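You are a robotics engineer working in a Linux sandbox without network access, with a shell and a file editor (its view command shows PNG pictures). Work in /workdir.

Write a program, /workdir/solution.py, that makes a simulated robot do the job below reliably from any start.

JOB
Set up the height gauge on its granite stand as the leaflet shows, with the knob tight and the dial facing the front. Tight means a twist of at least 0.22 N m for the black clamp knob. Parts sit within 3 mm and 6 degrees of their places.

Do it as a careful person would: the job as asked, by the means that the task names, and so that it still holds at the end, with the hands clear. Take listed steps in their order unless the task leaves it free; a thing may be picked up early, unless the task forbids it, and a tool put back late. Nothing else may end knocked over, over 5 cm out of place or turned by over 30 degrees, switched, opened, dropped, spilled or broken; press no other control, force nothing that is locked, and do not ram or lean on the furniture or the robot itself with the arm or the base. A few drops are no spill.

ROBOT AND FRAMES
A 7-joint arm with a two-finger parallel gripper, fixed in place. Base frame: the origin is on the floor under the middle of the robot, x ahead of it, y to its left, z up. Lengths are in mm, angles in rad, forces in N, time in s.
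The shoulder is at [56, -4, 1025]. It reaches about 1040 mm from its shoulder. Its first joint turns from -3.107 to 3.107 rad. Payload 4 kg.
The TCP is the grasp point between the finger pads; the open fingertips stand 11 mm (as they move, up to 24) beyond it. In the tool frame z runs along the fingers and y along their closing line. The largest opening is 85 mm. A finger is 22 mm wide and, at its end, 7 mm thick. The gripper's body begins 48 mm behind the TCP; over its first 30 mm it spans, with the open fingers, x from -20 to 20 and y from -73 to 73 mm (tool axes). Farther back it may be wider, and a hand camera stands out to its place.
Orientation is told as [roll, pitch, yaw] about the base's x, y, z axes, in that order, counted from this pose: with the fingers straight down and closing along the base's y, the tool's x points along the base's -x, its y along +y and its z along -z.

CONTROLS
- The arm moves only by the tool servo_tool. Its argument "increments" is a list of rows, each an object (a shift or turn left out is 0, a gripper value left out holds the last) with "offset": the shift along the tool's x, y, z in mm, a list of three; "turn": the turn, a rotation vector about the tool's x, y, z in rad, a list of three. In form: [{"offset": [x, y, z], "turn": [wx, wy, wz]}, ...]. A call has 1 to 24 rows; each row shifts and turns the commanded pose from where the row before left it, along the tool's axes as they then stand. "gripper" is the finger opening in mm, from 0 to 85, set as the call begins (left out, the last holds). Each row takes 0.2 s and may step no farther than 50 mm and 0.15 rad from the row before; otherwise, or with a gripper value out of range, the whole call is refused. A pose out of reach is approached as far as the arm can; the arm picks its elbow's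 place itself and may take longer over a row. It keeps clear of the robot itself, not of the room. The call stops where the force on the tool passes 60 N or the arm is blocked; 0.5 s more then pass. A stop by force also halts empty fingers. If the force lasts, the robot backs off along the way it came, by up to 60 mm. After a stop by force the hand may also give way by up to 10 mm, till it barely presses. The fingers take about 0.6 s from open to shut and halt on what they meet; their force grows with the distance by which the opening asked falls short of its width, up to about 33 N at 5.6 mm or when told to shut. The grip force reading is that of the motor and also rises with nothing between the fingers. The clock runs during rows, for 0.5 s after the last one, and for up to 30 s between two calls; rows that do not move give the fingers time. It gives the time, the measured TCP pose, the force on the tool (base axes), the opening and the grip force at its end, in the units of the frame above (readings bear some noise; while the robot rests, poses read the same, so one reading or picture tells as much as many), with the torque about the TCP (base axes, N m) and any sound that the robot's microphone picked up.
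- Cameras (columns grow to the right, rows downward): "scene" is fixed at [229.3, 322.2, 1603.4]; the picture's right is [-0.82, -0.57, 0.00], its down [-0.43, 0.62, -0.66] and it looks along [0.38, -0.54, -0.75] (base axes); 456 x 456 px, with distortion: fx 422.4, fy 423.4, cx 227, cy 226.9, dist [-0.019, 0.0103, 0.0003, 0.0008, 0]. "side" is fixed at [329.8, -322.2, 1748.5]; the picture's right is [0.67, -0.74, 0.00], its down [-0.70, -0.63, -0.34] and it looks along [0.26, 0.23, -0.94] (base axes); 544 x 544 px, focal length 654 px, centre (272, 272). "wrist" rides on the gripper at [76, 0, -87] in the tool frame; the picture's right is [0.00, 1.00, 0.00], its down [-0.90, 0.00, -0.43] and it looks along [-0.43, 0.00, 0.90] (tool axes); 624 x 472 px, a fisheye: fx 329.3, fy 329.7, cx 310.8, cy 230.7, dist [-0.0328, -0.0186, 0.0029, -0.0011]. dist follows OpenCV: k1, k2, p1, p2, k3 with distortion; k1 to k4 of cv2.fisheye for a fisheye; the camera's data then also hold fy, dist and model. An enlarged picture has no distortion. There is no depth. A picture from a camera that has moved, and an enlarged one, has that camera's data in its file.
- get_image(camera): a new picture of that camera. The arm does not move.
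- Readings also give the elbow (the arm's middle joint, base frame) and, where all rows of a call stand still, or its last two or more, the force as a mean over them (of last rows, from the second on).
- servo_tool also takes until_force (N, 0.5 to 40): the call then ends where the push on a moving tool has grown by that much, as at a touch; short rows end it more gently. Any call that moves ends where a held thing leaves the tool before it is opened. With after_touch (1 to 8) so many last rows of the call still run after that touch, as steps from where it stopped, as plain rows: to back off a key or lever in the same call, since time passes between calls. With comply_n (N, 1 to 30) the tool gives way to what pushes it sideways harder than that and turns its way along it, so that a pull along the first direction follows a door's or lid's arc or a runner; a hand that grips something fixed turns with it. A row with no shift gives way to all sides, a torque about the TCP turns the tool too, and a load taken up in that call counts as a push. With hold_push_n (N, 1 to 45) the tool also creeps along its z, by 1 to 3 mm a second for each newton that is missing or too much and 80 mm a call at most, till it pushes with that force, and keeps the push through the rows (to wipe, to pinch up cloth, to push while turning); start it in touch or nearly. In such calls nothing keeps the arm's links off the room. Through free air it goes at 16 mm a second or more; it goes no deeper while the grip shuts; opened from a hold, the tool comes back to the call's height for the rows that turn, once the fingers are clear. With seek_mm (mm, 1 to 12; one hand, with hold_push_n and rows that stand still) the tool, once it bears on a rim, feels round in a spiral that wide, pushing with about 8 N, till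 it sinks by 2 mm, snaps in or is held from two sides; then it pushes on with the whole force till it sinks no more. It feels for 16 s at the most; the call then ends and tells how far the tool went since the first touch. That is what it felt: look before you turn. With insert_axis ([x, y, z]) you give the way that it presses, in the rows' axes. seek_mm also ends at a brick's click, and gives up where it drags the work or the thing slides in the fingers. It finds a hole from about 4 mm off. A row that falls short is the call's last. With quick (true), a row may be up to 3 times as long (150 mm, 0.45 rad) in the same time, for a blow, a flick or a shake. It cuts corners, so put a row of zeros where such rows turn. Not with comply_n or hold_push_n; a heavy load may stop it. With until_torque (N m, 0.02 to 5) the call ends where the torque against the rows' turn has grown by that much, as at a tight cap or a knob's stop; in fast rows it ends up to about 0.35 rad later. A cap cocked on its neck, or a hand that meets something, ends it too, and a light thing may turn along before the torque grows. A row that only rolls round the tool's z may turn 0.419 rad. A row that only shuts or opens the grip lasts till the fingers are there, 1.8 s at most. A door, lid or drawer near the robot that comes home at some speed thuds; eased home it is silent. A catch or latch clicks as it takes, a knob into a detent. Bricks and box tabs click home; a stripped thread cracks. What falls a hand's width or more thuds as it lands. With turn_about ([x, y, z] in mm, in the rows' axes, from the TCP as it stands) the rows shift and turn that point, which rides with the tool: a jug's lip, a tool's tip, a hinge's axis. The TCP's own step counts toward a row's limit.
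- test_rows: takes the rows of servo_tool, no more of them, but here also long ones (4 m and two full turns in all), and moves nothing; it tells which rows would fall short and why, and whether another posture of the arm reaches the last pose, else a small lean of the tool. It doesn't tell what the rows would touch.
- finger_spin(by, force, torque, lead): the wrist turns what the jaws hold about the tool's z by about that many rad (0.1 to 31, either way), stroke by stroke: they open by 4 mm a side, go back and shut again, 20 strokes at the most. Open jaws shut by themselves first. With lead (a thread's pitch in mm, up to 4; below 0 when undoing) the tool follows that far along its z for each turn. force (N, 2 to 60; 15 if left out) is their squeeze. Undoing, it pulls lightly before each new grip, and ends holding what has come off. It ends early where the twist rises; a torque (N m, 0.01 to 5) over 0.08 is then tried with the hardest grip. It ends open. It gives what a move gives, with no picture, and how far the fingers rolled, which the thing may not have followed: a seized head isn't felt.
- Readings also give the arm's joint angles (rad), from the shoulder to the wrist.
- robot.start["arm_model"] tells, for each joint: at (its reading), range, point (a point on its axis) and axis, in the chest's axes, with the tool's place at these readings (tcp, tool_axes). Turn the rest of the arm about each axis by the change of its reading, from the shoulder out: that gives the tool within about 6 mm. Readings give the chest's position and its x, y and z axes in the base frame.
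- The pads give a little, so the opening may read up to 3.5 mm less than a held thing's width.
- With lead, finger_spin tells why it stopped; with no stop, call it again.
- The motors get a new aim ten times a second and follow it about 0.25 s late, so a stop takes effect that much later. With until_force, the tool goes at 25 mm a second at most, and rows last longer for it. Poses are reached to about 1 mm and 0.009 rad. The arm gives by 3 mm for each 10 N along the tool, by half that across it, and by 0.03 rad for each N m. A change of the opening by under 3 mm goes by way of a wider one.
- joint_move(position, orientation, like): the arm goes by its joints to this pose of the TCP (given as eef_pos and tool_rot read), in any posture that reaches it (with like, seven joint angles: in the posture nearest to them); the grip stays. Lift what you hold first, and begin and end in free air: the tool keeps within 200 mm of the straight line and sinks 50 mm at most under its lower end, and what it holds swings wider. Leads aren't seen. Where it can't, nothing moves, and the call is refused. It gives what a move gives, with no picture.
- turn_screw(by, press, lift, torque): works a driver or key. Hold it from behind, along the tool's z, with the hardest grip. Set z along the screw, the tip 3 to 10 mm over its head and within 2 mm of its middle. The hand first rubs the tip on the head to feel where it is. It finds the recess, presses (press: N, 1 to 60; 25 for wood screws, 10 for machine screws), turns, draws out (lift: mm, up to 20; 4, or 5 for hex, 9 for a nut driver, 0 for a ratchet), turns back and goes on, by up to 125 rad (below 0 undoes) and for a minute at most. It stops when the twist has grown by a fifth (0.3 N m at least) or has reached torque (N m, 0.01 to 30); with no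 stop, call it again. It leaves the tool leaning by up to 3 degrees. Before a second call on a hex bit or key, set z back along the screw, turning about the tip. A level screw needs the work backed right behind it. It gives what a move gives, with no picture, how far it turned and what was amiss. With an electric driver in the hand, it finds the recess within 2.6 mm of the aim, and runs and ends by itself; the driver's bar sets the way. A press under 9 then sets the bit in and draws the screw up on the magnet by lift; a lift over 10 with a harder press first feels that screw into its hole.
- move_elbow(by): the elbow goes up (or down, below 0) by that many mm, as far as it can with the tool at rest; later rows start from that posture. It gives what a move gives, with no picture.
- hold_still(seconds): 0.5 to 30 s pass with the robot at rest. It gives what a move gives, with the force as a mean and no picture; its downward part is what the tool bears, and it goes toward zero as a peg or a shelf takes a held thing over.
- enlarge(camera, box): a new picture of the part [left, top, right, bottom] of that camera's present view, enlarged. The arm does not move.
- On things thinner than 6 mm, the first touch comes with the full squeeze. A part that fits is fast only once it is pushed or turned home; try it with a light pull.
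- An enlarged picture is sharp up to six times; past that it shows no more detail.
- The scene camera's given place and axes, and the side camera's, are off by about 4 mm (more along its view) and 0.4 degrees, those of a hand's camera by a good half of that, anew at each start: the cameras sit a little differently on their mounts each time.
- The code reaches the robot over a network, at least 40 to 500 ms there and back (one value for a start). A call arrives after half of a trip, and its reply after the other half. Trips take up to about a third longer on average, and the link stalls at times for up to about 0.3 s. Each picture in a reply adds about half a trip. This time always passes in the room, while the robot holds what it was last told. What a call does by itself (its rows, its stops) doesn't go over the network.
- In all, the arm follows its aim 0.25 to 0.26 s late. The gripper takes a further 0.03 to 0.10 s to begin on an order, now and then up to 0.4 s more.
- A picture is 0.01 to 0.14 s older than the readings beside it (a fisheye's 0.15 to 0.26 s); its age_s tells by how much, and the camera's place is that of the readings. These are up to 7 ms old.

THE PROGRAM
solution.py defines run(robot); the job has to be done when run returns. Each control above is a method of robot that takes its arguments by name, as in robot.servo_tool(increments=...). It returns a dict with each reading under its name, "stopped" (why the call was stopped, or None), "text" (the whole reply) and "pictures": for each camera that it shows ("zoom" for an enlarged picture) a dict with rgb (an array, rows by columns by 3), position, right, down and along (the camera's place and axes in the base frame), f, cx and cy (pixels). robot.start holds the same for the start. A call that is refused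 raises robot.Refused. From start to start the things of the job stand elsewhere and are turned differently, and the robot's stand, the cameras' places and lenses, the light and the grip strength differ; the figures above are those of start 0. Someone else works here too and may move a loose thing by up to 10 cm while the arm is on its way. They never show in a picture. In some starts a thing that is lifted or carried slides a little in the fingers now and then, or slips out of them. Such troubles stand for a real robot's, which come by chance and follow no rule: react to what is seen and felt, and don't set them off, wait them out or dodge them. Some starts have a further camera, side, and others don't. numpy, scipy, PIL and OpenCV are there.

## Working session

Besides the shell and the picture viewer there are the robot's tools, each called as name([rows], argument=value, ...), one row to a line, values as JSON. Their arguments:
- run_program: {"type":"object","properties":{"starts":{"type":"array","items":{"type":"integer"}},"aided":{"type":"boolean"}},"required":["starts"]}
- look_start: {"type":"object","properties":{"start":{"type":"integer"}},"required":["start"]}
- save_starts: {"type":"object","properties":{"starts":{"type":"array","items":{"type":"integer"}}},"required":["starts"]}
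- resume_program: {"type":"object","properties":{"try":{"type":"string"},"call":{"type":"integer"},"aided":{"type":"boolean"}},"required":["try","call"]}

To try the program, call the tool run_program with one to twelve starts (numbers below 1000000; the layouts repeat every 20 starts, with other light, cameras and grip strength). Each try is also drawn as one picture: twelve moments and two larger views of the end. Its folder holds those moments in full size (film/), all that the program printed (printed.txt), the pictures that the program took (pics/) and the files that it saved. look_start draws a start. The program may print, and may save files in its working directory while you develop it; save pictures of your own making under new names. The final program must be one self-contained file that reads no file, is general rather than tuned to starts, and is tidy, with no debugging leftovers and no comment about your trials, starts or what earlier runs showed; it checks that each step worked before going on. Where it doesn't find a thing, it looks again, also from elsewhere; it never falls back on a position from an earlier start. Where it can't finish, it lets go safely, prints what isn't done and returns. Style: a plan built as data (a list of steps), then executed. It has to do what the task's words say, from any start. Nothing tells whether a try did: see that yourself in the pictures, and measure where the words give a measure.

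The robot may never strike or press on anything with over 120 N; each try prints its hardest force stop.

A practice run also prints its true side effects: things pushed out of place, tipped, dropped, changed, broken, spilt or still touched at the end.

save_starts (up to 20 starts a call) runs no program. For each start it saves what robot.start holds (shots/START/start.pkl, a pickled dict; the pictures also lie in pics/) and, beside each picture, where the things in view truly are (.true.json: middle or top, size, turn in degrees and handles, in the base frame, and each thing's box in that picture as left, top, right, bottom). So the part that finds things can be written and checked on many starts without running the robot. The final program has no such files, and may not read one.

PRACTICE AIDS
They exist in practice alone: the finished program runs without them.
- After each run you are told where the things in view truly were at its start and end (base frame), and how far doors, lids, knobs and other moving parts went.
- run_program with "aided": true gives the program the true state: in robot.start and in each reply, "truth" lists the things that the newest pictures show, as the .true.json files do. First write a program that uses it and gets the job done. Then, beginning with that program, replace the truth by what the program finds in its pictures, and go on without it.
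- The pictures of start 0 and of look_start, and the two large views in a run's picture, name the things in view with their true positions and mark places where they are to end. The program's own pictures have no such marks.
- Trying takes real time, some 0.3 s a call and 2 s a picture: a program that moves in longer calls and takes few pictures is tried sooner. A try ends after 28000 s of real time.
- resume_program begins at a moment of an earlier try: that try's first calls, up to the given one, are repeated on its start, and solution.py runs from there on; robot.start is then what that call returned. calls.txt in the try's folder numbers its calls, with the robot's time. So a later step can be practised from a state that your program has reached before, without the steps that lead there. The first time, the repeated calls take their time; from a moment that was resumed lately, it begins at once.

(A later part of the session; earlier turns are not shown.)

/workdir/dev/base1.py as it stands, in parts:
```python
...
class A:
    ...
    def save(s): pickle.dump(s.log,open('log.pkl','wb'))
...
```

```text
go [ 606.7 -163.   948. ] err [ 0.2  0.9 -0.1] [ 0.002 -0.007  0.001] None 50.7 F [0.4, 0.0, 0.2] w 85.3 q7 0.007
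go [ 606.7 -163.  1000. ] err [-0.5  0.9  0. ] [ 0.002 -0.007  0.001] None 53.5 F [-0.3, -0.1, -0.5] w 85.3 q7 0.007
go [ 583.6  -77.1 1020. ] err [-0.5  1.6  0.3] [ 0.002 -0.005  0.002] None 55.1 F [0.3, -0.5, 0.1] w 85.3 q7 0.271
go [ 621.     7.8 1000. ] err [0.4 1.5 1.2] [ 0.    -0.005  0.001] None 56.4 F [-0.5, -0.5, -0.2] w 85.3 q7 -0.063
go [621.    7.8 961. ] err [-0.2  1.9  1.5] [ 0.002 -0.005  0.002] None 57.3 F [-0.3, -0.8, 0.6] w 85.3 q7 -0.075
go [ 621.     7.8 1000. ] err [0.2 2.  0.8] [ 0.002 -0.006  0.002] None 59.8 F [-0.3, 0.2, 1.1] w 85.3 q7 -0.061

start 23: the program ran to its end; ended at 64 s after 47 calls; force stops 0; side effects: none; picture: runs/007_start23/film.png
truly, at the start (base frame, mm): granite gauge stand middle [609.0, -166.0, 831.0], turned -26.0 degrees; round anvil middle [591.0, 34.0, 752.0], turned 32.0 degrees; brass height sleeve middle [543.0, -303.0, 794.0], turned -26.0 degrees; blue gauge arm middle [449.0, -197.0, 752.0], turned 15.0 degrees; dial gauge middle [645.0, -386.0, 801.0], turned -77.0 degrees; black clamp knob middle [382.0, -393.0, 751.0], turned -37.0 degrees; gauge holder middle [645.0, -386.0, 764.0], turned -77.0 degrees; anvil holder middle [470.0, -10.0, 747.0], turned -90.0 degrees; worn felt middle [540.0, -630.0, 752.0], turned -90.0 degrees
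truly, at the end (base frame, mm): granite gauge stand middle [609.0, -166.0, 831.0], turned -26.0 degrees; round anvil middle [591.0, 34.0, 752.0], turned 32.0 degrees; brass height sleeve middle [543.0, -303.0, 794.0], turned -26.0 degrees; blue gauge arm middle [449.0, -197.0, 752.0], turned 15.0 degrees; dial gauge middle [645.0, -386.0, 801.0], turned -77.0 degrees; black clamp knob middle [382.0, -393.0, 751.0], turned -37.0 degrees; gauge holder middle [645.0, -386.0, 764.0], turned -77.0 degrees; leaflet middle [828.0, -196.0, 873.0], turned -89.0 degrees; anvil holder middle [470.0, -10.0, 747.0], turned -90.0 degrees; worn felt middle [540.0, -630.0, 752.0], turned -90.0 degrees
2.8 1047.9] err [ 1.  -0.5 -1.1] [0.007 0.001 0.002] None 26.5 F [-0.2, -0.1, -0.2] w 85.1 q7 -0.009
go [ 598.6 -162.8 1047.9] err [ 1.  -0.4 -1.1] [0.007 0.001 0.003] None 28.9 F [0.6, 0.3, 0.2] w 85.1 q7 -0.009
go [ 558.8  -65.  1020. ] err [-1.6 -0.1 -0.2] [ 0.    -0.002 -0.002] None 30.6 F [-0.3, -0.7, 0.0] w 85.1 q7 0.344
go [ 578.    33.2 1000. ] err [-1.7 -1.1  0.3] [-0.     0.001 -0.003] None 31.8 F [0.3, 0.0, 0.6] w 85.1 q7 -0.086
go [578.   33.2 919. ] err [-4.   1.1  0.9] [ 0.002 -0.001 -0.002] None 33.1 F [0.0, -0.6, 0.6] w 85.1 q7 -0.152
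go [ 578.    33.2 1000. ] err [ 2.4  0.3 -1.4] [ 0.002 -0.001 -0.002] None 35.9 F [0.3, 0.7, -1.1] w 85.1 q7 -0.089
go [ 489.8  -84.3 1020. ] err [ 3.6 -0.6 -2.4] [0.    0.    0.006] None 38.0 F [0.1, -0.4, 0.0] w 85.1 q7 -0.44
go [ 459.2 -202.2 1000. ] err [-1.2  1.5  1.1] [ 0.002 -0.    -0.   ] None 39.5 F [-0.3, 0.2, -0.6] w 85.1 q7 0.03
go [ 459.2 -202.2  919.1] err [ 0.7  0.6 -1.1] [-0.001  0.003 -0.002] None 40.8 F [-0.2, 0.0, 0.1] w 85.1 q7 0.03
go [ 459.2 -202.2 1000. ] err [-1.2  0.3 -1. ] [-0.002  0.    -0.002] None 43.6 F [-0.4, -0.4, 0.2] w 85.1 q7 0.017
go [ 385.9 -292.4 1020. ] err [-0.1  0.4  2. ] [ 0.005 -0.001 -0.   ] None 45.3 F [0.2, -0.3, 0.0] w 85.1 q7 -0.34
go [ 373.7 -382.9 1000. ] err [-0.9  0.4  0.8] [ 0.003 -0.    -0.   ] None 46.8 F [0.4, 0.1, -0.6] w 85.1 q7 0.115
go [ 373.7 -382.9  918. ] err [-0.7  1.7 -0.3] [ 0.001  0.001 -0.   ] None 48.1 F [0.5, 0.5, -0.5] w 85.1 q7 0.223
go [ 373.7 -382.9 1000. ] err [-1.  -0.2  1. ] [0.003 0.001 0.001] None 50.8 F [-0.1, -0.3, 0.7] w 85.1 q7 0.12
go [ 473.1 -380.7 1020. ] err [0.1 0.8 1.2] [-0.001 -0.001 -0.005] None 52.6 F [-0.2, -0.2, -1.0] w 85.1 q7 0.38
go [ 633.4 -378.4 1000. ] err [-0.  -1.   1.3] [ 0.001  0.001 -0.006] None 54.3 F [0.1, -1.0, 0.2] w 85.1 q7 0.101
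go [ 633.4 -378.4  948. ] err [-1.4 -0.1  0.8] [-0.001 -0.004 -0.005] None 55.4 F [0.0, 0.6, -0.1] w 85.1 q7 0.124
go [ 633.4 -378.4 1000. ] err [-1.5  0.1  0.6] [ 0.    -0.003 -0.005] None 58.2 F [0.8, 0.2, -1.2] w 85.1 q7 0.105
go [ 551.9 -337.2 1020. ] err [-0.8 -0.2 -1. ] [-0.002 -0.006 -0.006] None 59.5 F [-0.6, 0.5, 0.1] w 85.1 q7 0.168
go [ 532.  -296.1 1000. ] err [-1.3  0.1 -0.4] [-0.003 -0.005 -0.007] None 60.6 F [0.0, 0.9, 0.5] w 85.1 q7 0.098
go [ 532.  -296.1  961. ] err [-0.2 -0.9 -0.6] [-0.    -0.003 -0.006] None 61.5 F [-0.5, 0.4, 0.1] w 85.1 q7 0.122
go [ 532.  -296.1 1000. ] err [0.1 0.8 1.5] [ 0.001  0.002 -0.003] None 63.9 F [0.0, 0.4, 0.3] w 85.1 q7 0.094

start 24: the program ran to its end; ended at 60 s after 47 calls; force stops 0; side effects: none; picture: runs/007_start24/film.png
truly, at the start (base frame, mm): granite gauge stand middle [658.0, -129.0, 831.0], turned -83.0 degrees; round anvil middle [697.0, 154.0, 752.0], turned 70.0 degrees; brass height sleeve middle [471.0, -65.0, 794.0], turned -39.0 degrees; blue gauge arm middle [538.0, -63.0, 752.0], turned -6.0 degrees; dial gauge middle [705.0, -314.0, 801.0], turned -101.0 degrees; black clamp knob middle [554.0, -268.0, 751.0], turned 6.0 degrees; anvil holder middle [570.0, 40.0, 747.0], turned -90.0 degrees; blue hose plug middle [525.0, 294.0, 748.0], turned -176.0 degrees; green hose plug middle [575.0, 294.0, 748.0], turned -176.0 degrees
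truly, at the end (base frame, mm): granite gauge stand middle [703.0, -77.0, 831.0], turned -89.0 degrees; round anvil middle [697.0, 154.0, 752.0], turned 70.0 degrees; brass height sleeve middle [471.0, -65.0, 794.0], turned -39.0 degrees; blue gauge arm middle [538.0, -63.0, 752.0], turned -6.0 degrees; dial gauge middle [705.0, -314.0, 801.0], turned -101.0 degrees; black clamp knob middle [554.0, -268.0, 751.0], turned 6.0 degrees; anvil holder middle [570.0, 40.0, 747.0], turned -90.0 degrees; gauge holder middle [705.0, -314.0, 764.0], turned -101.0 degrees; blue hose plug middle [525.0, 294.0, 748.0], turned -176.0 degrees; leaflet middle [895.0, -190.0, 873.0], turned -94.0 degrees; green hose plug middle [575.0, 294.0, 748.0], turned -176.0 degrees
7 -0.089
go [ 647.4 -126.7 1047.9] err [-0.2 -1.4 -0.9] [ 0.002  0.001 -0.   ] None 25.3 F [-0.4, 0.0, 0.0] w 85.1 q7 -0.077
go [ 647.4 -126.7 1047.9] err [-0.2 -1.4 -0.9] [ 0.002  0.001 -0.   ] None 27.2 F [0.5, 0.3, -0.4] w 85.1 q7 -0.079
go [ 635.8   11.4 1020. ] err [ 1.8 -1.3 -0.6] [-0.004 -0.004 -0.001] None 29.0 F [-0.2, -0.4, 0.1] w 85.1 q7 0.223
go [ 684.3  150.9 1000. ] err [-0.  -1.8 -4.4] [-0.004 -0.002 -0.002] None 30.4 F [1.4, -0.4, 1.0] w 85.1 q7 -0.155
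go [684.3 150.9 919. ] err [-1.3 -2.5  0.4] [0.004 0.003 0.006] None 31.5 F [-0.4, -0.2, 0.4] w 85.1 q7 -0.173
go [ 684.3  150.9 1000. ] err [ 2.3 -2.1  2. ] [0.004 0.003 0.006] None 33.9 F [-0.1, -0.7, 0.4] w 85.1 q7 -0.124
go [ 575.8   43.8 1020. ] err [ 0.8 -2.3  2.7] [0.006 0.002 0.007] None 35.6 F [-0.3, 0.2, 0.9] w 85.1 q7 -0.445
go [ 525.1  -61.3 1000. ] err [ 1.1 -1.9  1.2] [0.006 0.    0.011] None 36.8 F [0.6, -0.4, 0.0] w 85.1 q7 0.031
go [525.1 -61.3 919. ] err [ 1.9 -0.3 -1.1] [0.005 0.002 0.008] None 38.0 F [0.1, -0.3, 0.0] w 85.1 q7 0.0
go [ 525.1  -61.3 1000. ] err [ 2.4 -2.4  1.4] [0.005 0.004 0.008] None 40.3 F [-0.2, -0.5, 0.0] w 85.1 q7 0.024
go [ 505.  -162.7 1020. ] err [ 2.  -1.5 -2.4] [0.003 0.002 0.005] None 42.2 F [0.0, 0.2, -0.4] w 85.1 q7 -0.288
go [ 542.5 -261.8 1000. ] err [ 2.6  0.4 -4.2] [0.002 0.    0.005] None 44.1 F [0.1, -0.3, 0.9] w 85.1 q7 0.054
go [ 542.5 -261.8  918. ] err [ 3.4 -2.5  1.6] [ 0.001  0.002 -0.003] None 45.3 F [0.9, 0.3, -0.1] w 85.1 q7 0.075
go [ 542.5 -261.8 1000. ] err [-0.4  2.6  2.5] [ 0.002  0.001 -0.002] None 48.4 F [0.5, -0.5, -0.4] w 85.1 q7 0.042
go [ 587.3 -283.6 1020. ] err [-1.2  2.3  2.7] [0.001 0.003 0.004] None 49.5 F [-0.6, -0.5, -0.2] w 85.1 q7 0.098
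go [ 692.5 -307.9 1000. ] err [1.  2.2 2.2] [0.002 0.004 0.004] None 50.7 F [-0.7, 0.6, 1.0] w 85.1 q7 0.031
go [ 692.5 -307.9  948. ] err [1.7 1.4 5.2] [-0.     0.     0.002] None 51.7 F [-0.5, 0.0, 0.6] w 85.1 q7 0.038
go [ 692.5 -307.9 1000. ] err [-2.2 -0.3 -3. ] [0.001 0.003 0.003] None 54.0 F [0.4, 0.2, -1.1] w 85.1 q7 0.04
go [ 561.8 -188.4 1020. ] err [-1.1 -0.9  0. ] [-0.004 -0.     0.   ] None 55.5 F [0.9, 0.9, 0.4] w 85.1 q7 0.255
go [ 493.3  -68.5 1000. ] err [-1.1 -3.8 -1.5] [-0.004 -0.    -0.001] None 56.9 F [0.1, 0.2, 0.1] w 85.1 q7 -0.017
go [493.3 -68.5 959.9] err [0.2 0.  0.2] [ 0.002 -0.001 -0.   ] None 57.7 F [-0.3, -0.3, 0.8] w 85.1 q7 -0.028
go [ 493.3  -68.5 1000. ] err [-1.   3.  -0.7] [ 0.001 -0.003 -0.   ] None 59.9 F [0.0, 0.1, 0.3] w 85.1 q7 -0.028

start 25: the program ran to its end; ended at 64 s after 47 calls; force stops 0; side effects: none; picture: runs/007_start25/film.png
truly, at the start (base frame, mm): granite gauge stand middle [627.0, -95.0, 831.0], turned -97.0 degrees; round anvil middle [688.0, 69.0, 752.0], turned 28.0 degrees; brass height sleeve middle [477.0, -100.0, 794.0], turned -119.0 degrees; blue gauge arm middle [462.0, -240.0, 752.0], turned -147.0 degrees; dial gauge middle [671.0, -295.0, 801.0], turned -67.0 degrees; black clamp knob middle [583.0, -237.0, 751.0], turned 22.0 degrees; anvil holder middle [520.0, 90.0, 747.0], turned -90.0 degrees
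truly, at the end (base frame, mm): granite gauge stand middle [627.0, -95.0, 831.0], turned -97.0 degrees; round anvil middle [688.0, 69.0, 752.0], turned 28.0 degrees; brass height sleeve middle [477.0, -100.0, 794.0], turned -119.0 degrees; blue gauge arm middle [462.0, -240.0, 752.0], turned -147.0 degrees; dial gauge middle [671.0, -295.0, 801.0], turned -67.0 degrees; black clamp knob middle [583.0, -237.0, 751.0], turned 22.0 degrees; anvil holder middle [520.0, 90.0, 747.0], turned -90.0 degrees; gauge holder middle [671.0, -295.0, 764.0], turned -67.0 degrees; leaflet middle [897.0, -2.0, 873.0], turned -72.0 degrees
.3  -93.2 1047.9] err [-0.7 -2.   3.1] [-0.002  0.003  0.001] None 24.8 F [0.2, 0.7, 0.0] w 85.1 q7 -0.072
go [ 616.3  -93.2 1047.9] err [-0.8 -2.   3.1] [-0.002  0.003  0.001] None 26.8 F [0.4, -0.2, 1.2] w 85.1 q7 -0.072
go [ 615.3  -13.8 1020. ] err [-0.1 -2.3  1. ] [-0.002  0.005 -0.006] None 28.2 F [-0.3, 0.0, -0.3] w 85.1 q7 0.12
go [ 675.    67.6 1000. ] err [ 1.4 -1.6  1.6] [ 0.001  0.004 -0.006] None 30.2 F [-0.4, -0.3, 0.4] w 85.1 q7 -0.136
go [675.   67.6 919. ] err [-0.1 -0.6  1.8] [0.001 0.004 0.001] None 31.4 F [-0.4, 0.5, 0.3] w 85.1 q7 -0.171
go [ 675.    67.6 1000. ] err [ 0.9 -0.7 -0.3] [0.001 0.004 0.003] None 34.7 F [0.5, 0.0, 0.0] w 85.1 q7 -0.124
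go [ 536.2  -84.9 1020. ] err [ 0.4  0.3 -0.9] [-0.002  0.001 -0.   ] None 37.1 F [0.2, -0.3, -0.4] w 85.1 q7 -0.681
go [ 456.5 -236.7 1000. ] err [-0.1 -0.8 -0.8] [-0.003  0.002 -0.001] None 39.4 F [-0.4, 0.5, 0.1] w 85.1 q7 0.047
go [ 456.5 -236.7  919.3] err [ 1.5 -0.9 -0.1] [-0.003  0.002 -0.003] None 40.6 F [-0.4, -0.9, -0.6] w 85.1 q7 0.113
go [ 456.5 -236.7 1000. ] err [1.3 0.4 0. ] [-0.003  0.002 -0.001] None 43.9 F [0.5, 1.1, 0.3] w 85.1 q7 0.042
go [ 484.5 -234.  1020. ] err [ 0.5 -0.4 -0.6] [0.001 0.003 0.002] None 45.0 F [-0.7, -0.3, 0.2] w 85.1 q7 0.229
go [ 571.1 -231.6 1000. ] err [-1.  -1.7  1. ] [ 0.     0.001 -0.   ] None 47.0 F [0.9, 0.0, 0.0] w 85.1 q7 0.093
go [ 571.1 -231.6  918. ] err [-1.6 -1.1  1.3] [ 0.     0.001 -0.   ] None 48.4 F [-0.6, -1.0, 0.3] w 85.1 q7 0.133
go [ 571.1 -231.6 1000. ] err [-0.6 -1.1  1. ] [ 0.     0.001 -0.   ] None 51.6 F [0.4, -0.5, -0.9] w 85.1 q7 0.091
go [ 584.5 -260.8 1020. ] err [0.3 0.8 2.6] [-0.    -0.001  0.003] None 53.2 F [-0.3, -0.9, 0.6] w 85.1 q7 0.108
go [ 658.5 -289.  1000. ] err [-1.7  0.2  1.6] [0.001 0.002 0.003] None 54.4 F [-0.6, 0.0, -0.1] w 85.1 q7 0.099
go [ 658.5 -289.   948. ] err [-1.6 -1.   1.7] [-0.    -0.001  0.003] None 55.4 F [0.6, -0.3, 0.6] w 85.1 q7 0.117
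go [ 658.5 -289.  1000. ] err [-0.6 -0.   1.2] [0.    0.001 0.005] None 57.8 F [-0.5, 0.8, 0.2] w 85.1 q7 0.099
go [ 545.  -196.3 1020. ] err [ 1.8 -1.5 -1.5] [-0.002  0.002 -0.001] None 59.4 F [-0.3, 0.0, 0.9] w 85.1 q7 0.25
go [ 492.1 -103.6 1000. ] err [2.1 0.4 1.6] [-0.002 -0.    -0.001] None 60.8 F [0.5, 0.1, 0.6] w 85.1 q7 0.007
go [ 492.1 -103.6  960.7] err [ 1.6 -0.3  0.8] [-0.002  0.002 -0.001] None 61.8 F [0.8, -0.1, -0.7] w 85.1 q7 0.016
go [ 492.1 -103.6 1000. ] err [2.1 0.1 1.9] [-0.002 -0.    -0.001] None 64.0 F [0.1, 0.9, 0.3] w 85.1 q7 0.01

start 26: the program ran to its end; ended at 58 s after 47 calls; force stops 0; side effects: none; picture: runs/007_start26/film.png
truly, at the start (base frame, mm): granite gauge stand middle [703.0, -44.0, 831.0], turned -112.0 degrees; round anvil middle [766.0, 99.0, 752.0], turned 178.0 degrees; brass height sleeve middle [551.0, -100.0, 794.0], turned -48.0 degrees; blue gauge arm middle [536.0, 25.0, 752.0], turned -96.0 degrees; dial gauge middle [711.0, -236.0, 801.0], turned -107.0 degrees; black clamp knob middle [609.0, -230.0, 751.0], turned 48.0 degrees; anvil holder middle [570.0, 140.0, 747.0], turned -90.0 degrees
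truly, at the end (base frame, mm): granite gauge stand middle [703.0, -44.0, 831.0], turned -112.0 degrees; round anvil middle [766.0, 99.0, 752.0], turned 178.0 degrees; brass height sleeve middle [551.0, -100.0, 794.0], turned -48.0 degrees; blue gauge arm middle [536.0, 25.0, 752.0], turned -96.0 degrees; dial gauge middle [711.0, -236.0, 801.0], turned -107.0 degrees; black clamp knob middle [609.0, -230.0, 751.0], turned 48.0 degrees; gauge holder middle [711.0, -237.0, 764.0], turned -107.0 degrees; anvil holder middle [570.0, 140.0, 747.0], turned -90.0 degrees; leaflet middle [945.0, -22.0, 873.0], turned -89.0 degrees
] err [ 0.1 -2.8  0.7] [-0.002  0.001 -0.004] None 25.1 F [-0.2, 0.9, 0.9] w 85.2 q7 -0.15
go [ 692.1  -43.3 1047.9] err [ 0.1 -2.6  0.6] [-0.002  0.001 -0.004] None 27.1 F [-0.4, -1.0, -0.3] w 85.2 q7 -0.15
go [ 692.6   25.6 1020. ] err [ 1.5 -1.1  0.6] [-0.003  0.003 -0.008] None 28.4 F [0.1, 0.0, 0.0] w 85.2 q7 -0.047
go [ 753.1   97.2 1000. ] err [1.9 0.4 1.2] [-0.006  0.    -0.008] None 29.6 F [-0.8, -0.1, 0.7] w 85.2 q7 -0.188
go [753.1  97.2 919. ] err [-0.1 -0.7  2.3] [-0.004 -0.006 -0.007] None 30.8 F [-0.3, 0.1, 0.4] w 85.2 q7 -0.23
go [ 753.1   97.2 1000. ] err [ 0.4 -1.1  0.8] [-0.004 -0.002 -0.007] None 33.1 F [-0.2, -0.3, 1.2] w 85.2 q7 -0.178
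go [ 609.2   60.3 1020. ] err [ 0.  -1.9  1.8] [-0.002 -0.004 -0.005] None 34.9 F [0.5, -1.1, 0.3] w 85.2 q7 -0.251
go [ 524.8   24.4 1000. ] err [-1.1 -0.4  2.3] [-0.002 -0.005 -0.005] None 36.0 F [-1.6, 1.3, 0.3] w 85.2 q7 -0.103
go [524.8  24.4 919.1] err [ 0.1 -0.8  0.8] [-0.003 -0.003 -0.004] None 37.4 F [0.2, 0.1, 0.3] w 85.2 q7 -0.251
go [ 524.8   24.4 1000. ] err [-0.3 -1.2  0.5] [-0.003 -0.003 -0.006] None 39.8 F [0.0, 0.1, 0.3] w 85.2 q7 -0.106
go [ 530.7 -100.9 1020. ] err [-0.  -1.9  0.7] [ 0.002  0.    -0.007] None 41.5 F [-0.8, -0.3, 0.3] w 85.2 q7 -0.45
go [ 597. -225. 1000.] err [-1.3 -1.4  0.3] [ 0.003  0.002 -0.004] None 42.9 F [1.6, -1.0, 0.6] w 85.2 q7 -0.101
go [ 597. -225.  918.] err [-0.9  0.6  1.1] [-0.002 -0.    -0.004] None 44.1 F [0.5, 0.3, -0.8] w 85.2 q7 -0.15
go [ 597. -225. 1000.] err [-2.8  0.4  0.5] [-0.002 -0.    -0.006] None 46.7 F [-0.8, -0.3, -0.3] w 85.2 q7 -0.103
go [ 616.1 -227.9 1020. ] err [-3.   1.  -1.3] [-0.001  0.002 -0.004] None 47.4 F [0.1, 0.1, 0.0] w 85.2 q7 -0.031
go [ 697.9 -231.3 1000. ] err [-2.7 -0.6  0.8] [-0.001  0.003 -0.004] None 48.6 F [-0.6, -0.6, -0.3] w 85.2 q7 -0.093
go [ 697.9 -231.3  948. ] err [-2.9 -2.7  2.7] [-0.002 -0.    -0.004] None 49.6 F [-0.6, 0.4, 0.2] w 85.2 q7 -0.127
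go [ 697.9 -231.3 1000. ] err [ 0.3  2.3 -1.1] [-0.002 -0.    -0.004] None 51.9 F [0.6, -0.8, -0.2] w 85.2 q7 -0.117
go [ 588.2 -163.2 1020. ] err [1.5 3.5 0. ] [-0.005 -0.002 -0.   ] None 53.4 F [-0.3, 0.2, -0.2] w 85.2 q7 0.04
go [ 538.2  -97.4 1000. ] err [3.3 1.  0. ] [-0.005 -0.002 -0.002] None 54.6 F [-0.3, 0.1, -0.3] w 85.2 q7 -0.136
go [538.2 -97.4 961. ] err [3.7 1.6 1.2] [-0.003 -0.002 -0.001] None 55.4 F [-1.1, -0.4, 0.5] w 85.2 q7 -0.183
go [ 538.2  -97.4 1000. ] err [-0.3 -0.7 -0.9] [-0.001 -0.003 -0.002] None 57.5 F [-0.3, -0.3, 0.5] w 85.2 q7 -0.11

start 27: the program ran to its end; ended at 65 s after 47 calls; force stops 0; side effects: none; picture: runs/007_start27/film.png
truly, at the start (base frame, mm): granite gauge stand middle [570.0, -1.0, 831.0], turned -106.0 degrees; round anvil middle [583.0, 266.0, 752.0], turned -32.0 degrees; brass height sleeve middle [486.0, -181.0, 794.0], turned 76.0 degrees; blue gauge arm middle [396.0, 4.0, 752.0], turned 1.0 degrees; dial gauge middle [602.0, -162.0, 801.0], turned -108.0 degrees; black clamp knob middle [568.0, -271.0, 751.0], turned -132.0 degrees; worn felt middle [540.0, -480.0, 752.0], turned -90.0 degrees
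truly, at the end (base frame, mm): granite gauge stand middle [570.0, -1.0, 831.0], turned -106.0 degrees; round anvil middle [583.0, 266.0, 752.0], turned -32.0 degrees; brass height sleeve middle [486.0, -181.0, 794.0], turned 76.0 degrees; blue gauge arm middle [396.0, 4.0, 752.0], turned 1.0 degrees; dial gauge middle [602.0, -162.0, 801.0], turned -108.0 degrees; black clamp knob middle [568.0, -271.0, 751.0], turned -132.0 degrees; gauge holder middle [602.0, -162.0, 764.0], turned -108.0 degrees; leaflet middle [797.0, -64.0, 873.0], turned -86.0 degrees; worn felt middle [540.0, -480.0, 752.0], turned -90.0 degrees; anvil holder middle [470.0, 140.0, 747.0], turned -90.0 degrees
7 -0.8  2.5] [-0.003 -0.001  0.   ] None 24.7 F [0.3, 0.2, -0.3] w 85.3 q7 -0.052
go [ 559.1   -1.  1047.9] err [-1.7 -0.8  2.6] [-0.003 -0.001  0.   ] None 27.3 F [-0.9, 0.2, -0.2] w 85.3 q7 -0.052
go [ 534.4  129.1 1020. ] err [-2.   0.8 -1.2] [-0.005  0.001 -0.   ] None 29.3 F [-0.8, -0.7, -0.8] w 85.3 q7 0.311
go [ 571.4  260.1 1000. ] err [-2.8 -1.3  0.7] [-0.007  0.003  0.002] None 30.9 F [0.5, 0.2, -0.1] w 85.3 q7 -0.169
go [571.4 260.1 919. ] err [-2.7 -0.9 -0.4] [-0.004  0.001  0.002] None 32.2 F [-0.4, 0.0, -1.1] w 85.3 q7 -0.241
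go [ 571.4  260.1 1000. ] err [-0.1 -1.2 -1.7] [-0.004  0.001  0.002] None 35.2 F [-0.8, -0.3, 0.9] w 85.3 q7 -0.164
go [ 486.4  131.8 1020. ] err [ 0.8  0.3 -0.3] [-0.002 -0.004 -0.004] None 37.5 F [0.7, 0.2, 0.5] w 85.3 q7 -0.356
go [ 461.5    4.8 1000. ] err [ 0.1 -0.8 -0.2] [ 0.002  0.003 -0.003] None 39.1 F [0.4, 0.3, 0.0] w 85.3 q7 -0.024
go [461.5   4.8 906.1] err [ 0.4  0.7 -0.9] [-0.002  0.006 -0.001] None 40.5 F [-0.4, -0.3, -0.6] w 85.3 q7 -0.049
go [ 461.5    4.8 1000. ] err [-2.2  0.4  0.4] [-0.     0.001 -0.003] None 43.5 F [0.7, 0.1, 0.7] w 85.3 q7 -0.03
go [ 477.9 -129.8 1020. ] err [-2.3 -1.7  3.2] [-0.001  0.006 -0.002] None 45.8 F [0.8, -0.3, -0.6] w 85.3 q7 -0.431
go [ 556.5 -264.9 1000. ] err [ 6.7  0.4 -2.7] [ 0.    -0.003  0.002] None 47.4 F [0.1, 1.0, 0.3] w 85.3 q7 0.047
go [ 556.5 -264.9  918. ] err [-1.5 -1.4  2.1] [-0.    -0.001  0.001] None 48.5 F [-1.0, 0.3, 0.1] w 85.3 q7 0.086
go [ 556.5 -264.9 1000. ] err [-2.9 -0.3  0.8] [0.    0.001 0.003] None 51.5 F [-0.5, 0.4, -0.5] w 85.3 q7 0.061
go [ 541.1 -211.6 1020. ] err [-4.3  1.1  1.4] [-0.004  0.     0.003] None 53.0 F [0.1, 0.6, 0.3] w 85.3 q7 0.264
go [ 588.7 -158.  1000. ] err [ 2.8 -1.9 -0.9] [-0.001  0.002 -0.005] None 54.2 F [-0.6, -0.5, 0.2] w 85.3 q7 0.002
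go [ 588.7 -158.   948. ] err [ 1.2 -0.8 -0.1] [-0.001  0.001 -0.003] None 55.3 F [0.0, -0.4, 0.2] w 85.3 q7 0.005
go [ 588.7 -158.  1000. ] err [0.7 0.9 0.2] [ 0.     0.001 -0.004] None 58.5 F [-0.3, -0.2, -0.1] w 85.3 q7 -0.002
go [ 506.1 -168.4 1020. ] err [ 0.3  0.4 -0.3] [ 0.002 -0.001 -0.004] None 60.0 F [0.4, 0.4, 0.9] w 85.3 q7 -0.065
go [ 482.8 -179.6 1000. ] err [ 3.1  1.  -0.6] [ 0.002 -0.001 -0.002] None 60.9 F [0.4, -0.7, 0.3] w 85.3 q7 0.016
go [ 482.8 -179.6  961.4] err [ 1.6  2.9 -1.6] [ 0.002  0.    -0.004] None 61.9 F [-0.7, 0.7, 0.6] w 85.3 q7 0.019
go [ 482.8 -179.6 1000. ] err [ 0.9  2.4 -0.9] [-0.    -0.    -0.003] None 64.5 F [0.2, -0.9, 0.0] w 85.3 q7 0.01

start 28: the program ran to its end; ended at 56 s after 47 calls; force stops 0; side effects: none; picture: runs/007_start28/film.png
truly, at the start (base frame, mm): granite gauge stand middle [639.0, 22.0, 831.0], turned 77.0 degrees; round anvil middle [507.0, 30.0, 752.0], turned 147.0 degrees; brass height sleeve middle [634.0, 190.0, 794.0], turned -36.0 degrees; blue gauge arm middle [488.0, -63.0, 752.0], turned -53.0 degrees; dial gauge middle [682.0, -190.0, 801.0], turned -78.0 degrees; black clamp knob middle [462.0, -205.0, 751.0], turned -84.0 degrees; gauge holder middle [682.0, -190.0, 764.0], turned -78.0 degrees; worn felt middle [590.0, -430.0, 752.0], turned -90.0 degrees
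truly, at the end (base frame, mm): granite gauge stand middle [672.0, 73.0, 831.0], turned 77.0 degrees; round anvil middle [507.0, 30.0, 752.0], turned 147.0 degrees; brass height sleeve middle [634.0, 190.0, 794.0], turned -36.0 degrees; blue gauge arm middle [488.0, -63.0, 752.0], turned -53.0 degrees; dial gauge middle [682.0, -190.0, 801.0], turned -78.0 degrees; black clamp knob middle [462.0, -205.0, 751.0], turned -84.0 degrees; anvil holder middle [520.0, 190.0, 747.0], turned -90.0 degrees; leaflet middle [883.0, 40.0, 873.0], turned -105.0 degrees; yellow hose plug middle [625.0, 445.0, 748.0], turned -176.0 degrees; red hose plug middle [575.0, 445.0, 748.0], turned -176.0 degrees; green hose plug middle [525.0, 445.0, 748.0], turned -176.0 degrees; blue hose plug middle [475.0, 445.0, 748.0], turned -176.0 degrees; gauge holder middle [682.0, -190.0, 764.0], turned -78.0 degrees
 21.6 1047.9] err [-2.2 -1.4  0.5] [0.003 0.003 0.001] None 24.0 F [0.5, 0.9, 0.2] w 85.2 q7 -0.115
go [ 628.1   21.6 1047.9] err [-2.2 -1.3  0.6] [0.003 0.003 0.001] None 26.0 F [-0.6, -0.6, 0.4] w 85.2 q7 -0.115
go [ 538.9   25.3 1020. ] err [-4.2 -0.7  4. ] [ 0.004 -0.007 -0.003] None 27.2 F [0.5, 0.2, 0.8] w 85.2 q7 -0.059
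go [ 511.8   30.3 1000. ] err [-0.3  0.9 -0.5] [0.002 0.002 0.005] None 27.9 F [-0.2, -0.1, 0.8] w 85.2 q7 -0.077
go [511.8  30.3 919.4] err [-0.3  0.8 -2.2] [0.002 0.004 0.007] None 29.1 F [-0.1, 0.4, -0.1] w 85.2 q7 -0.183
go [ 511.8   30.3 1000. ] err [ 0.1  0.5 -1.9] [0.002 0.004 0.005] None 31.4 F [-0.3, 0.0, -0.1] w 85.2 q7 -0.077
go [ 476.6  -17.1 1020. ] err [ 1.2  0.7 -2.6] [-0.001  0.005  0.004] None 32.6 F [-0.3, 0.4, 0.2] w 85.2 q7 -0.204
go [ 501.3  -65.  1000. ] err [ 0.5 -1.2 -0.7] [-0.001  0.008  0.006] None 33.6 F [0.0, -0.5, 0.6] w 85.2 q7 -0.042
go [501.3 -65.  918.9] err [ 0.7 -1.7  0.2] [-0.003  0.008  0.005] None 34.8 F [-0.6, 0.0, 1.0] w 85.2 q7 -0.099
go [ 501.3  -65.  1000. ] err [ 1.4 -2.2 -0.8] [-0.002  0.005  0.006] None 37.1 F [0.1, -0.5, 0.2] w 85.2 q7 -0.04
go [ 453.7 -136.8 1020. ] err [ 0.9  1.  -1.7] [0.004 0.003 0.005] None 38.5 F [0.1, 0.4, 0.0] w 85.2 q7 -0.264
go [ 464.7 -206.4 1000. ] err [ 1.6 -0.6 -2. ] [0.003 0.006 0.006] None 39.6 F [-0.7, 0.2, 0.2] w 85.2 q7 0.009
go [ 464.7 -206.4  918.4] err [ 3.8 -0.3 -0.5] [0.001 0.006 0.005] None 40.8 F [0.2, -0.3, -0.2] w 85.2 q7 -0.044
go [ 464.7 -206.4 1000. ] err [ 1.1  0.4 -1.3] [0.    0.005 0.005] None 43.3 F [0.3, 0.4, 0.2] w 85.2 q7 -0.012
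go [ 537.3 -196.  1020. ] err [ 3.1 -0.8  0.6] [0.001 0.01  0.003] None 44.4 F [0.0, 0.1, -0.3] w 85.2 q7 0.147
go [ 668.7 -185.9 1000. ] err [ 4.7  3.3 -3.2] [0.001 0.01  0.001] None 45.8 F [-0.1, -0.2, 0.9] w 85.2 q7 -0.054
go [ 668.7 -185.9  948. ] err [-1.6 -2.3 -0.5] [-0.003 -0.002  0.002] None 46.8 F [0.2, -0.3, 0.3] w 85.2 q7 -0.045
go [ 668.7 -185.9 1000. ] err [-0.4 -2.2  0.5] [-0.002 -0.     0.003] None 49.0 F [-0.2, 0.5, -0.7] w 85.2 q7 -0.035
go [ 615.    -1.1 1020. ] err [-2.9 -3.8  1. ] [-0.    -0.004 -0.   ] None 51.2 F [-0.3, -0.9, -0.7] w 85.2 q7 0.429
go [ 621.6  185.9 1000. ] err [ 2.4  0.9 -2.9] [-0.     0.001 -0.   ] None 52.8 F [-0.2, -0.3, 0.5] w 85.2 q7 -0.166
go [621.6 185.9 961. ] err [ 0.3  1.1 -2.6] [ 0.002 -0.     0.001] None 53.7 F [-0.4, -0.3, 0.9] w 85.2 q7 -0.194
go [ 621.6  185.9 1000. ] err [ 0.1  0.6 -0.2] [ 0.    -0.001 -0.   ] None 55.6 F [0.1, 0.2, 0.7] w 85.2 q7 -0.162

start 29: the program ran to its end; ended at 75 s after 47 calls; force stops 0; side effects: none; picture: runs/007_start29/film.png
truly, at the start (base frame, mm): granite gauge stand middle [663.0, -29.0, 831.0], turned -92.0 degrees; round anvil middle [525.0, 65.0, 752.0], turned 93.0 degrees; brass height sleeve middle [695.0, 123.0, 794.0], turned -126.0 degrees; blue gauge arm middle [491.0, -217.0, 752.0], turned 45.0 degrees; dial gauge middle [704.0, -203.0, 801.0], turned -66.0 degrees; black clamp knob middle [584.0, -228.0, 751.0], turned 144.0 degrees; blue hose plug middle [475.0, 394.0, 748.0], turned -176.0 degrees; green hose plug middle [525.0, 394.0, 748.0], turned -176.0 degrees; anvil holder middle [520.0, 140.0, 747.0], turned -90.0 degrees; red hose plug middle [575.0, 394.0, 748.0], turned -176.0 degrees; yellow hose plug middle [625.0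, 394.0, 748.0], turned -176.0 degrees
truly, at the end (base frame, mm): granite gauge stand middle [663.0, -29.0, 831.0], turned -92.0 degrees; round anvil middle [525.0, 65.0, 752.0], turned 93.0 degrees; brass height sleeve middle [695.0, 123.0, 794.0], turned -126.0 degrees; blue gauge arm middle [491.0, -217.0, 752.0], turned 45.0 degrees; dial gauge middle [704.0, -203.0, 801.0], turned -66.0 degrees; black clamp knob middle [584.0, -228.0, 751.0], turned 144.0 degrees; anvil holder middle [520.0, 140.0, 747.0], turned -90.0 degrees; leaflet middle [893.0, -63.0, 873.0], turned -95.0 degrees; yellow hose plug middle [625.0, 394.0, 748.0], turned -176.0 degrees; red hose plug middle [575.0, 394.0, 748.0], turned -176.0 degrees; gauge holder middle [704.0, -203.0, 764.0], turned -66.0 degrees; green hose plug middle [525.0, 394.0, 748.0], turned -176.0 degrees; blue hose plug middle [475.0, 394.0, 748.0], turned -176.0 degrees
6] [-0.002  0.001 -0.001] None 27.5 F [0.4, 0.5, -0.7] w 85.5 q7 -0.119
go [ 652.1  -28.5 1047.9] err [-1.3 -0.6 -0.5] [-0.002  0.001 -0.001] None 30.4 F [-0.1, -0.1, 0.4] w 85.5 q7 -0.119
go [ 554.3   17.5 1020. ] err [-2.7 -1.2  1.1] [-0.003 -0.001  0.003] None 32.1 F [0.1, -1.0, -0.2] w 85.5 q7 0.098
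go [ 517.9   64.  1000. ] err [-1.7 -0.7 -0.3] [-0.003 -0.001  0.001] None 33.3 F [0.0, 0.1, -0.1] w 85.5 q7 -0.112
go [517.9  64.  919.3] err [-1.4 -0.9 -0.8] [-0.002  0.001  0.002] None 34.8 F [-0.6, -0.2, -0.5] w 85.5 q7 -0.26
go [ 517.9   64.  1000. ] err [-0.3  0.7  1.4] [-0.002 -0.001  0.002] None 38.3 F [-0.6, 0.1, 0.3] w 85.5 q7 -0.112
go [ 468.5  -73.2 1020. ] err [-0.2  0.1 -0.5] [-0.004  0.001 -0.001] None 40.6 F [0.9, 0.7, 0.4] w 85.5 q7 -0.691
go [ 479.4 -211.1 1000. ] err [0.2 0.2 1.3] [-0.006  0.002  0.002] None 43.0 F [-0.5, -0.5, -0.2] w 85.5 q7 -0.014
go [ 479.4 -211.1  919. ] err [ 0.5  0.6 -0.1] [-0.005  0.004  0.002] None 45.2 F [-0.8, -0.5, -0.1] w 85.5 q7 -0.038
go [ 479.4 -211.1 1000. ] err [ 1.3 -1.8 -0.1] [-0.005  0.004  0.002] None 48.5 F [0.5, 0.1, -0.3] w 85.5 q7 -0.033
go [ 496.4 -217.9 1020. ] err [ 1.1 -0.4 -1.1] [-0.004  0.005  0.002] None 49.6 F [0.3, 0.0, -0.3] w 85.5 q7 0.075
go [ 572.1 -222.8 1000. ] err [ 2.6 -0.7  1.4] [-0.005  0.003  0.   ] None 51.6 F [-0.4, 0.3, 0.1] w 85.5 q7 -0.059
go [ 572.1 -222.8  918. ] err [-0.8 -0.5  0. ] [-0.005  0.003  0.   ] None 53.0 F [0.3, 0.2, 0.7] w 85.5 q7 -0.082
go [ 572.1 -222.8 1000. ] err [-0.4 -1.   0. ] [-0.005  0.003  0.   ] None 57.2 F [0.6, 0.3, 0.3] w 85.5 q7 -0.051
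go [ 601.2 -211.3 1020. ] err [ 0.4 -0.2  0.8] [-0.005 -0.002  0.003] None 58.5 F [-0.8, 0.3, 0.0] w 85.5 q7 0.058
go [ 690.8 -198.8 1000. ] err [-0.5 -1.   0.8] [-0.005 -0.003  0.003] None 60.8 F [0.5, 0.5, -0.7] w 85.5 q7 -0.052
go [ 690.8 -198.8  948. ] err [-0.6  0.5  1.4] [-0.005 -0.003  0.004] None 62.0 F [-0.7, -0.3, 0.6] w 85.5 q7 -0.065
go [ 690.8 -198.8 1000. ] err [-1.8 -2.2 -0.9] [-0.004  0.     0.002] None 65.7 F [1.1, 0.0, -1.5] w 85.5 q7 -0.047
go [ 655.6  -40.2 1020. ] err [ 0.1 -0.7 -0.2] [-0.004  0.     0.   ] None 67.8 F [0.9, 1.3, 0.3] w 85.5 q7 0.297
go [ 682.2  120.5 1000. ] err [ 0.5  1.  -1.2] [-0.004  0.    -0.   ] None 69.8 F [0.4, -0.2, 0.2] w 85.5 q7 -0.155
go [682.2 120.5 961. ] err [ 1.5 -0.7 -2.8] [-0.004  0.    -0.   ] None 71.6 F [-0.4, -0.3, -0.4] w 85.5 q7 -0.173
go [ 682.2  120.5 1000. ] err [ 0.6 -0.8 -1.6] [-0.004  0.    -0.   ] None 74.7 F [0.3, 0.1, -0.2] w 85.5 q7 -0.15

start 32: the program ran to its end; ended at 80 s after 47 calls; force stops 0; side effects: none; picture: runs/007_start32/film.png
truly, at the start (base frame, mm): granite gauge stand middle [501.0, -117.0, 831.0], turned 158.0 degrees; round anvil middle [357.0, -87.0, 752.0], turned -57.0 degrees; brass height sleeve middle [439.0, 170.0, 794.0], turned -6.0 degrees; blue gauge arm middle [643.0, -397.0, 752.0], turned -49.0 degrees; dial gauge middle [638.0, -195.0, 749.0], turned -174.0 degrees; black clamp knob middle [396.0, -307.0, 751.0], turned -90.0 degrees; gauge holder middle [597.0, -285.0, 764.0], turned -81.0 degrees; worn felt middle [490.0, -580.0, 752.0], turned -90.0 degrees
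truly, at the end (base frame, mm): granite gauge stand middle [501.0, -117.0, 831.0], turned 158.0 degrees; round anvil middle [357.0, -87.0, 752.0], turned -57.0 degrees; brass height sleeve middle [439.0, 170.0, 794.0], turned -6.0 degrees; blue gauge arm middle [643.0, -397.0, 752.0], turned -49.0 degrees; dial gauge middle [638.0, -195.0, 749.0], turned -174.0 degrees; black clamp knob middle [396.0, -307.0, 751.0], turned -90.0 degrees; red hose plug middle [475.0, 295.0, 748.0], turned -176.0 degrees; green hose plug middle [425.0, 295.0, 748.0], turned -176.0 degrees; yellow hose plug middle [525.0, 295.0, 748.0], turned -176.0 degrees; anvil holder middle [420.0, 40.0, 747.0], turned -90.0 degrees; blue hose plug middle [375.0, 295.0, 748.0], turned -176.0 degrees; leaflet middle [790.0, -70.0, 873.0], turned -91.0 degrees
507.1 -118.6 1048.1] err [ 0.2 -1.7 -0.3] [0.003 0.003 0.002] None 27.9 F [-0.3, 0.3, -0.2] w 85.1 q7 0.016
go [ 507.1 -118.6 1048.1] err [ 0.2 -1.5 -0.4] [0.003 0.003 0.002] None 31.1 F [0.3, 0.0, -0.7] w 85.1 q7 0.016
go [ 435.1 -113.2 1020. ] err [ 1.8 -0.5 -0.7] [0.    0.007 0.004] None 32.9 F [0.1, -0.2, -0.7] w 85.1 q7 0.021
go [ 422.8 -106.3 1000. ] err [-1.1 -0.6 -1.4] [0.    0.007 0.004] None 34.0 F [-0.4, -1.1, 0.1] w 85.1 q7 0.014
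go [ 422.8 -106.3  904.8] err [-2.   0.4  0.4] [0.001 0.009 0.002] None 35.6 F [-0.2, -0.1, 0.5] w 85.1 q7 0.017
go [ 422.8 -106.3 1000. ] err [-0.1 -1.4  0.1] [-0.001  0.005  0.004] None 39.3 F [-0.2, -0.3, 1.0] w 85.1 q7 0.017
go [ 497.5 -248.7 1020. ] err [ 0.9  0.4 -1.2] [-0.001  0.006  0.004] None 42.4 F [0.5, -0.7, 0.3] w 85.1 q7 -0.122
go [ 632.2 -389.7 1000. ] err [ 2.   1.4 -2. ] [-0.001  0.006  0.004] None 45.1 F [-0.5, 0.8, 0.3] w 85.1 q7 0.072
go [ 632.2 -389.7  919. ] err [ 1.3  2.  -2.8] [-0.001  0.006  0.004] None 47.5 F [0.4, -0.4, -1.1] w 85.1 q7 0.089
go [ 632.2 -389.7 1000. ] err [ 1.2  1.2 -3.5] [-0.     0.007  0.006] None 51.1 F [-0.3, 0.9, -0.2] w 85.1 q7 0.073
go [ 485. -348. 1020.] err [ 0.4  0.9 -1.7] [-0.003  0.003  0.001] None 52.9 F [1.1, 0.2, 0.2] w 85.1 q7 -0.003
go [ 396.6 -307.6 1000. ] err [ 0.4  1.2 -0.1] [-0.001  0.002  0.002] None 54.5 F [-0.4, 0.1, 0.0] w 85.1 q7 0.058
go [ 396.6 -307.6  918.5] err [ 0.9 -1.1 -1.3] [0.001 0.004 0.003] None 56.1 F [-0.3, 0.0, -1.0] w 85.1 q7 0.147
go [ 396.6 -307.6 1000. ] err [ 1.7  2.2 -1.1] [0.001 0.004 0.003] None 59.7 F [-0.2, 0.0, -0.5] w 85.1 q7 0.056
go [ 481.6 -248.  1020. ] err [ 0.6  0.2 -0.2] [-0.002  0.005  0.002] None 61.8 F [0.6, -0.1, 0.6] w 85.1 q7 0.478
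go [ 624.8 -190.6 1000. ] err [ 0.1  0.5 -1.5] [0.    0.006 0.002] None 64.2 F [-0.7, 0.9, 0.4] w 85.1 q7 0.07
go [ 624.8 -190.6  896. ] err [ 0.6  1.9 -1.2] [0.    0.006 0.003] None 66.5 F [0.3, -0.2, -0.5] w 85.1 q7 0.098
go [ 624.8 -190.6 1000. ] err [-0.5  2.1 -0.8] [-0.     0.004  0.003] None 70.7 F [1.1, 0.2, -0.9] w 85.1 q7 0.068
go [ 512.1   -4.6 1020. ] err [ 0.4  1.4 -0.7] [ 0.001 -0.001  0.002] None 73.5 F [0.8, -0.3, 0.6] w 85.1 q7 0.574
go [ 459.9  179.4 1000. ] err [-0.   1.4  1. ] [ 0.002  0.    -0.   ] None 75.6 F [-0.4, 0.5, -0.3] w 85.1 q7 -0.075
go [459.9 179.4 959.9] err [ 0.2 -0.4 -0.5] [0.002 0.005 0.   ] None 76.9 F [0.5, 0.5, 0.5] w 85.1 q7 -0.096
go [ 459.9  179.4 1000. ] err [-0.8 -0.5  1.5] [0.003 0.003 0.   ] None 80.2 F [-0.1, 0.0, -0.8] w 85.1 q7 -0.065
```

```bash
cd /workdir
cat > dev/v1.py <<'EOF'
from meas import *
import glob
rows=[];sv=[]
for s in (20,23,25,26,28,32):
    log=pickle.load(open(f'/workdir/runs/007_start{s}/log.pkl','rb'))
    rows.append(np.hstack([cv2.resize(l['z']['rgb'],(260,260),interpolation=cv2.INTER_AREA) for l in log if l['tag'] not in('survey','dial2')]))
    if s in (20,32): sv.append(np.hstack([cv2.resize(l['z']['rgb'],(520,393),interpolation=cv2.INTER_AREA) for l in log if l['tag']=='survey']))
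Image.fromarray(np.vstack(sv+rows[:1]+rows[2:3]+rows[4:])).save('/workdir/pics/a.png')
log=pickle.load(open(f'/workdir/runs/007_start32/log.pkl','rb')); l0=pickle.load(open(f'/workdir/runs/007_start20/log.pkl','rb'))
Image.fromarray(np.hstack([l['z']['rgb'] for l in log+l0 if l['tag']=='dial2'])).save('/workdir/pics/b.png')
EOF
cd dev; python v1.py
```

```text
(no output)
```

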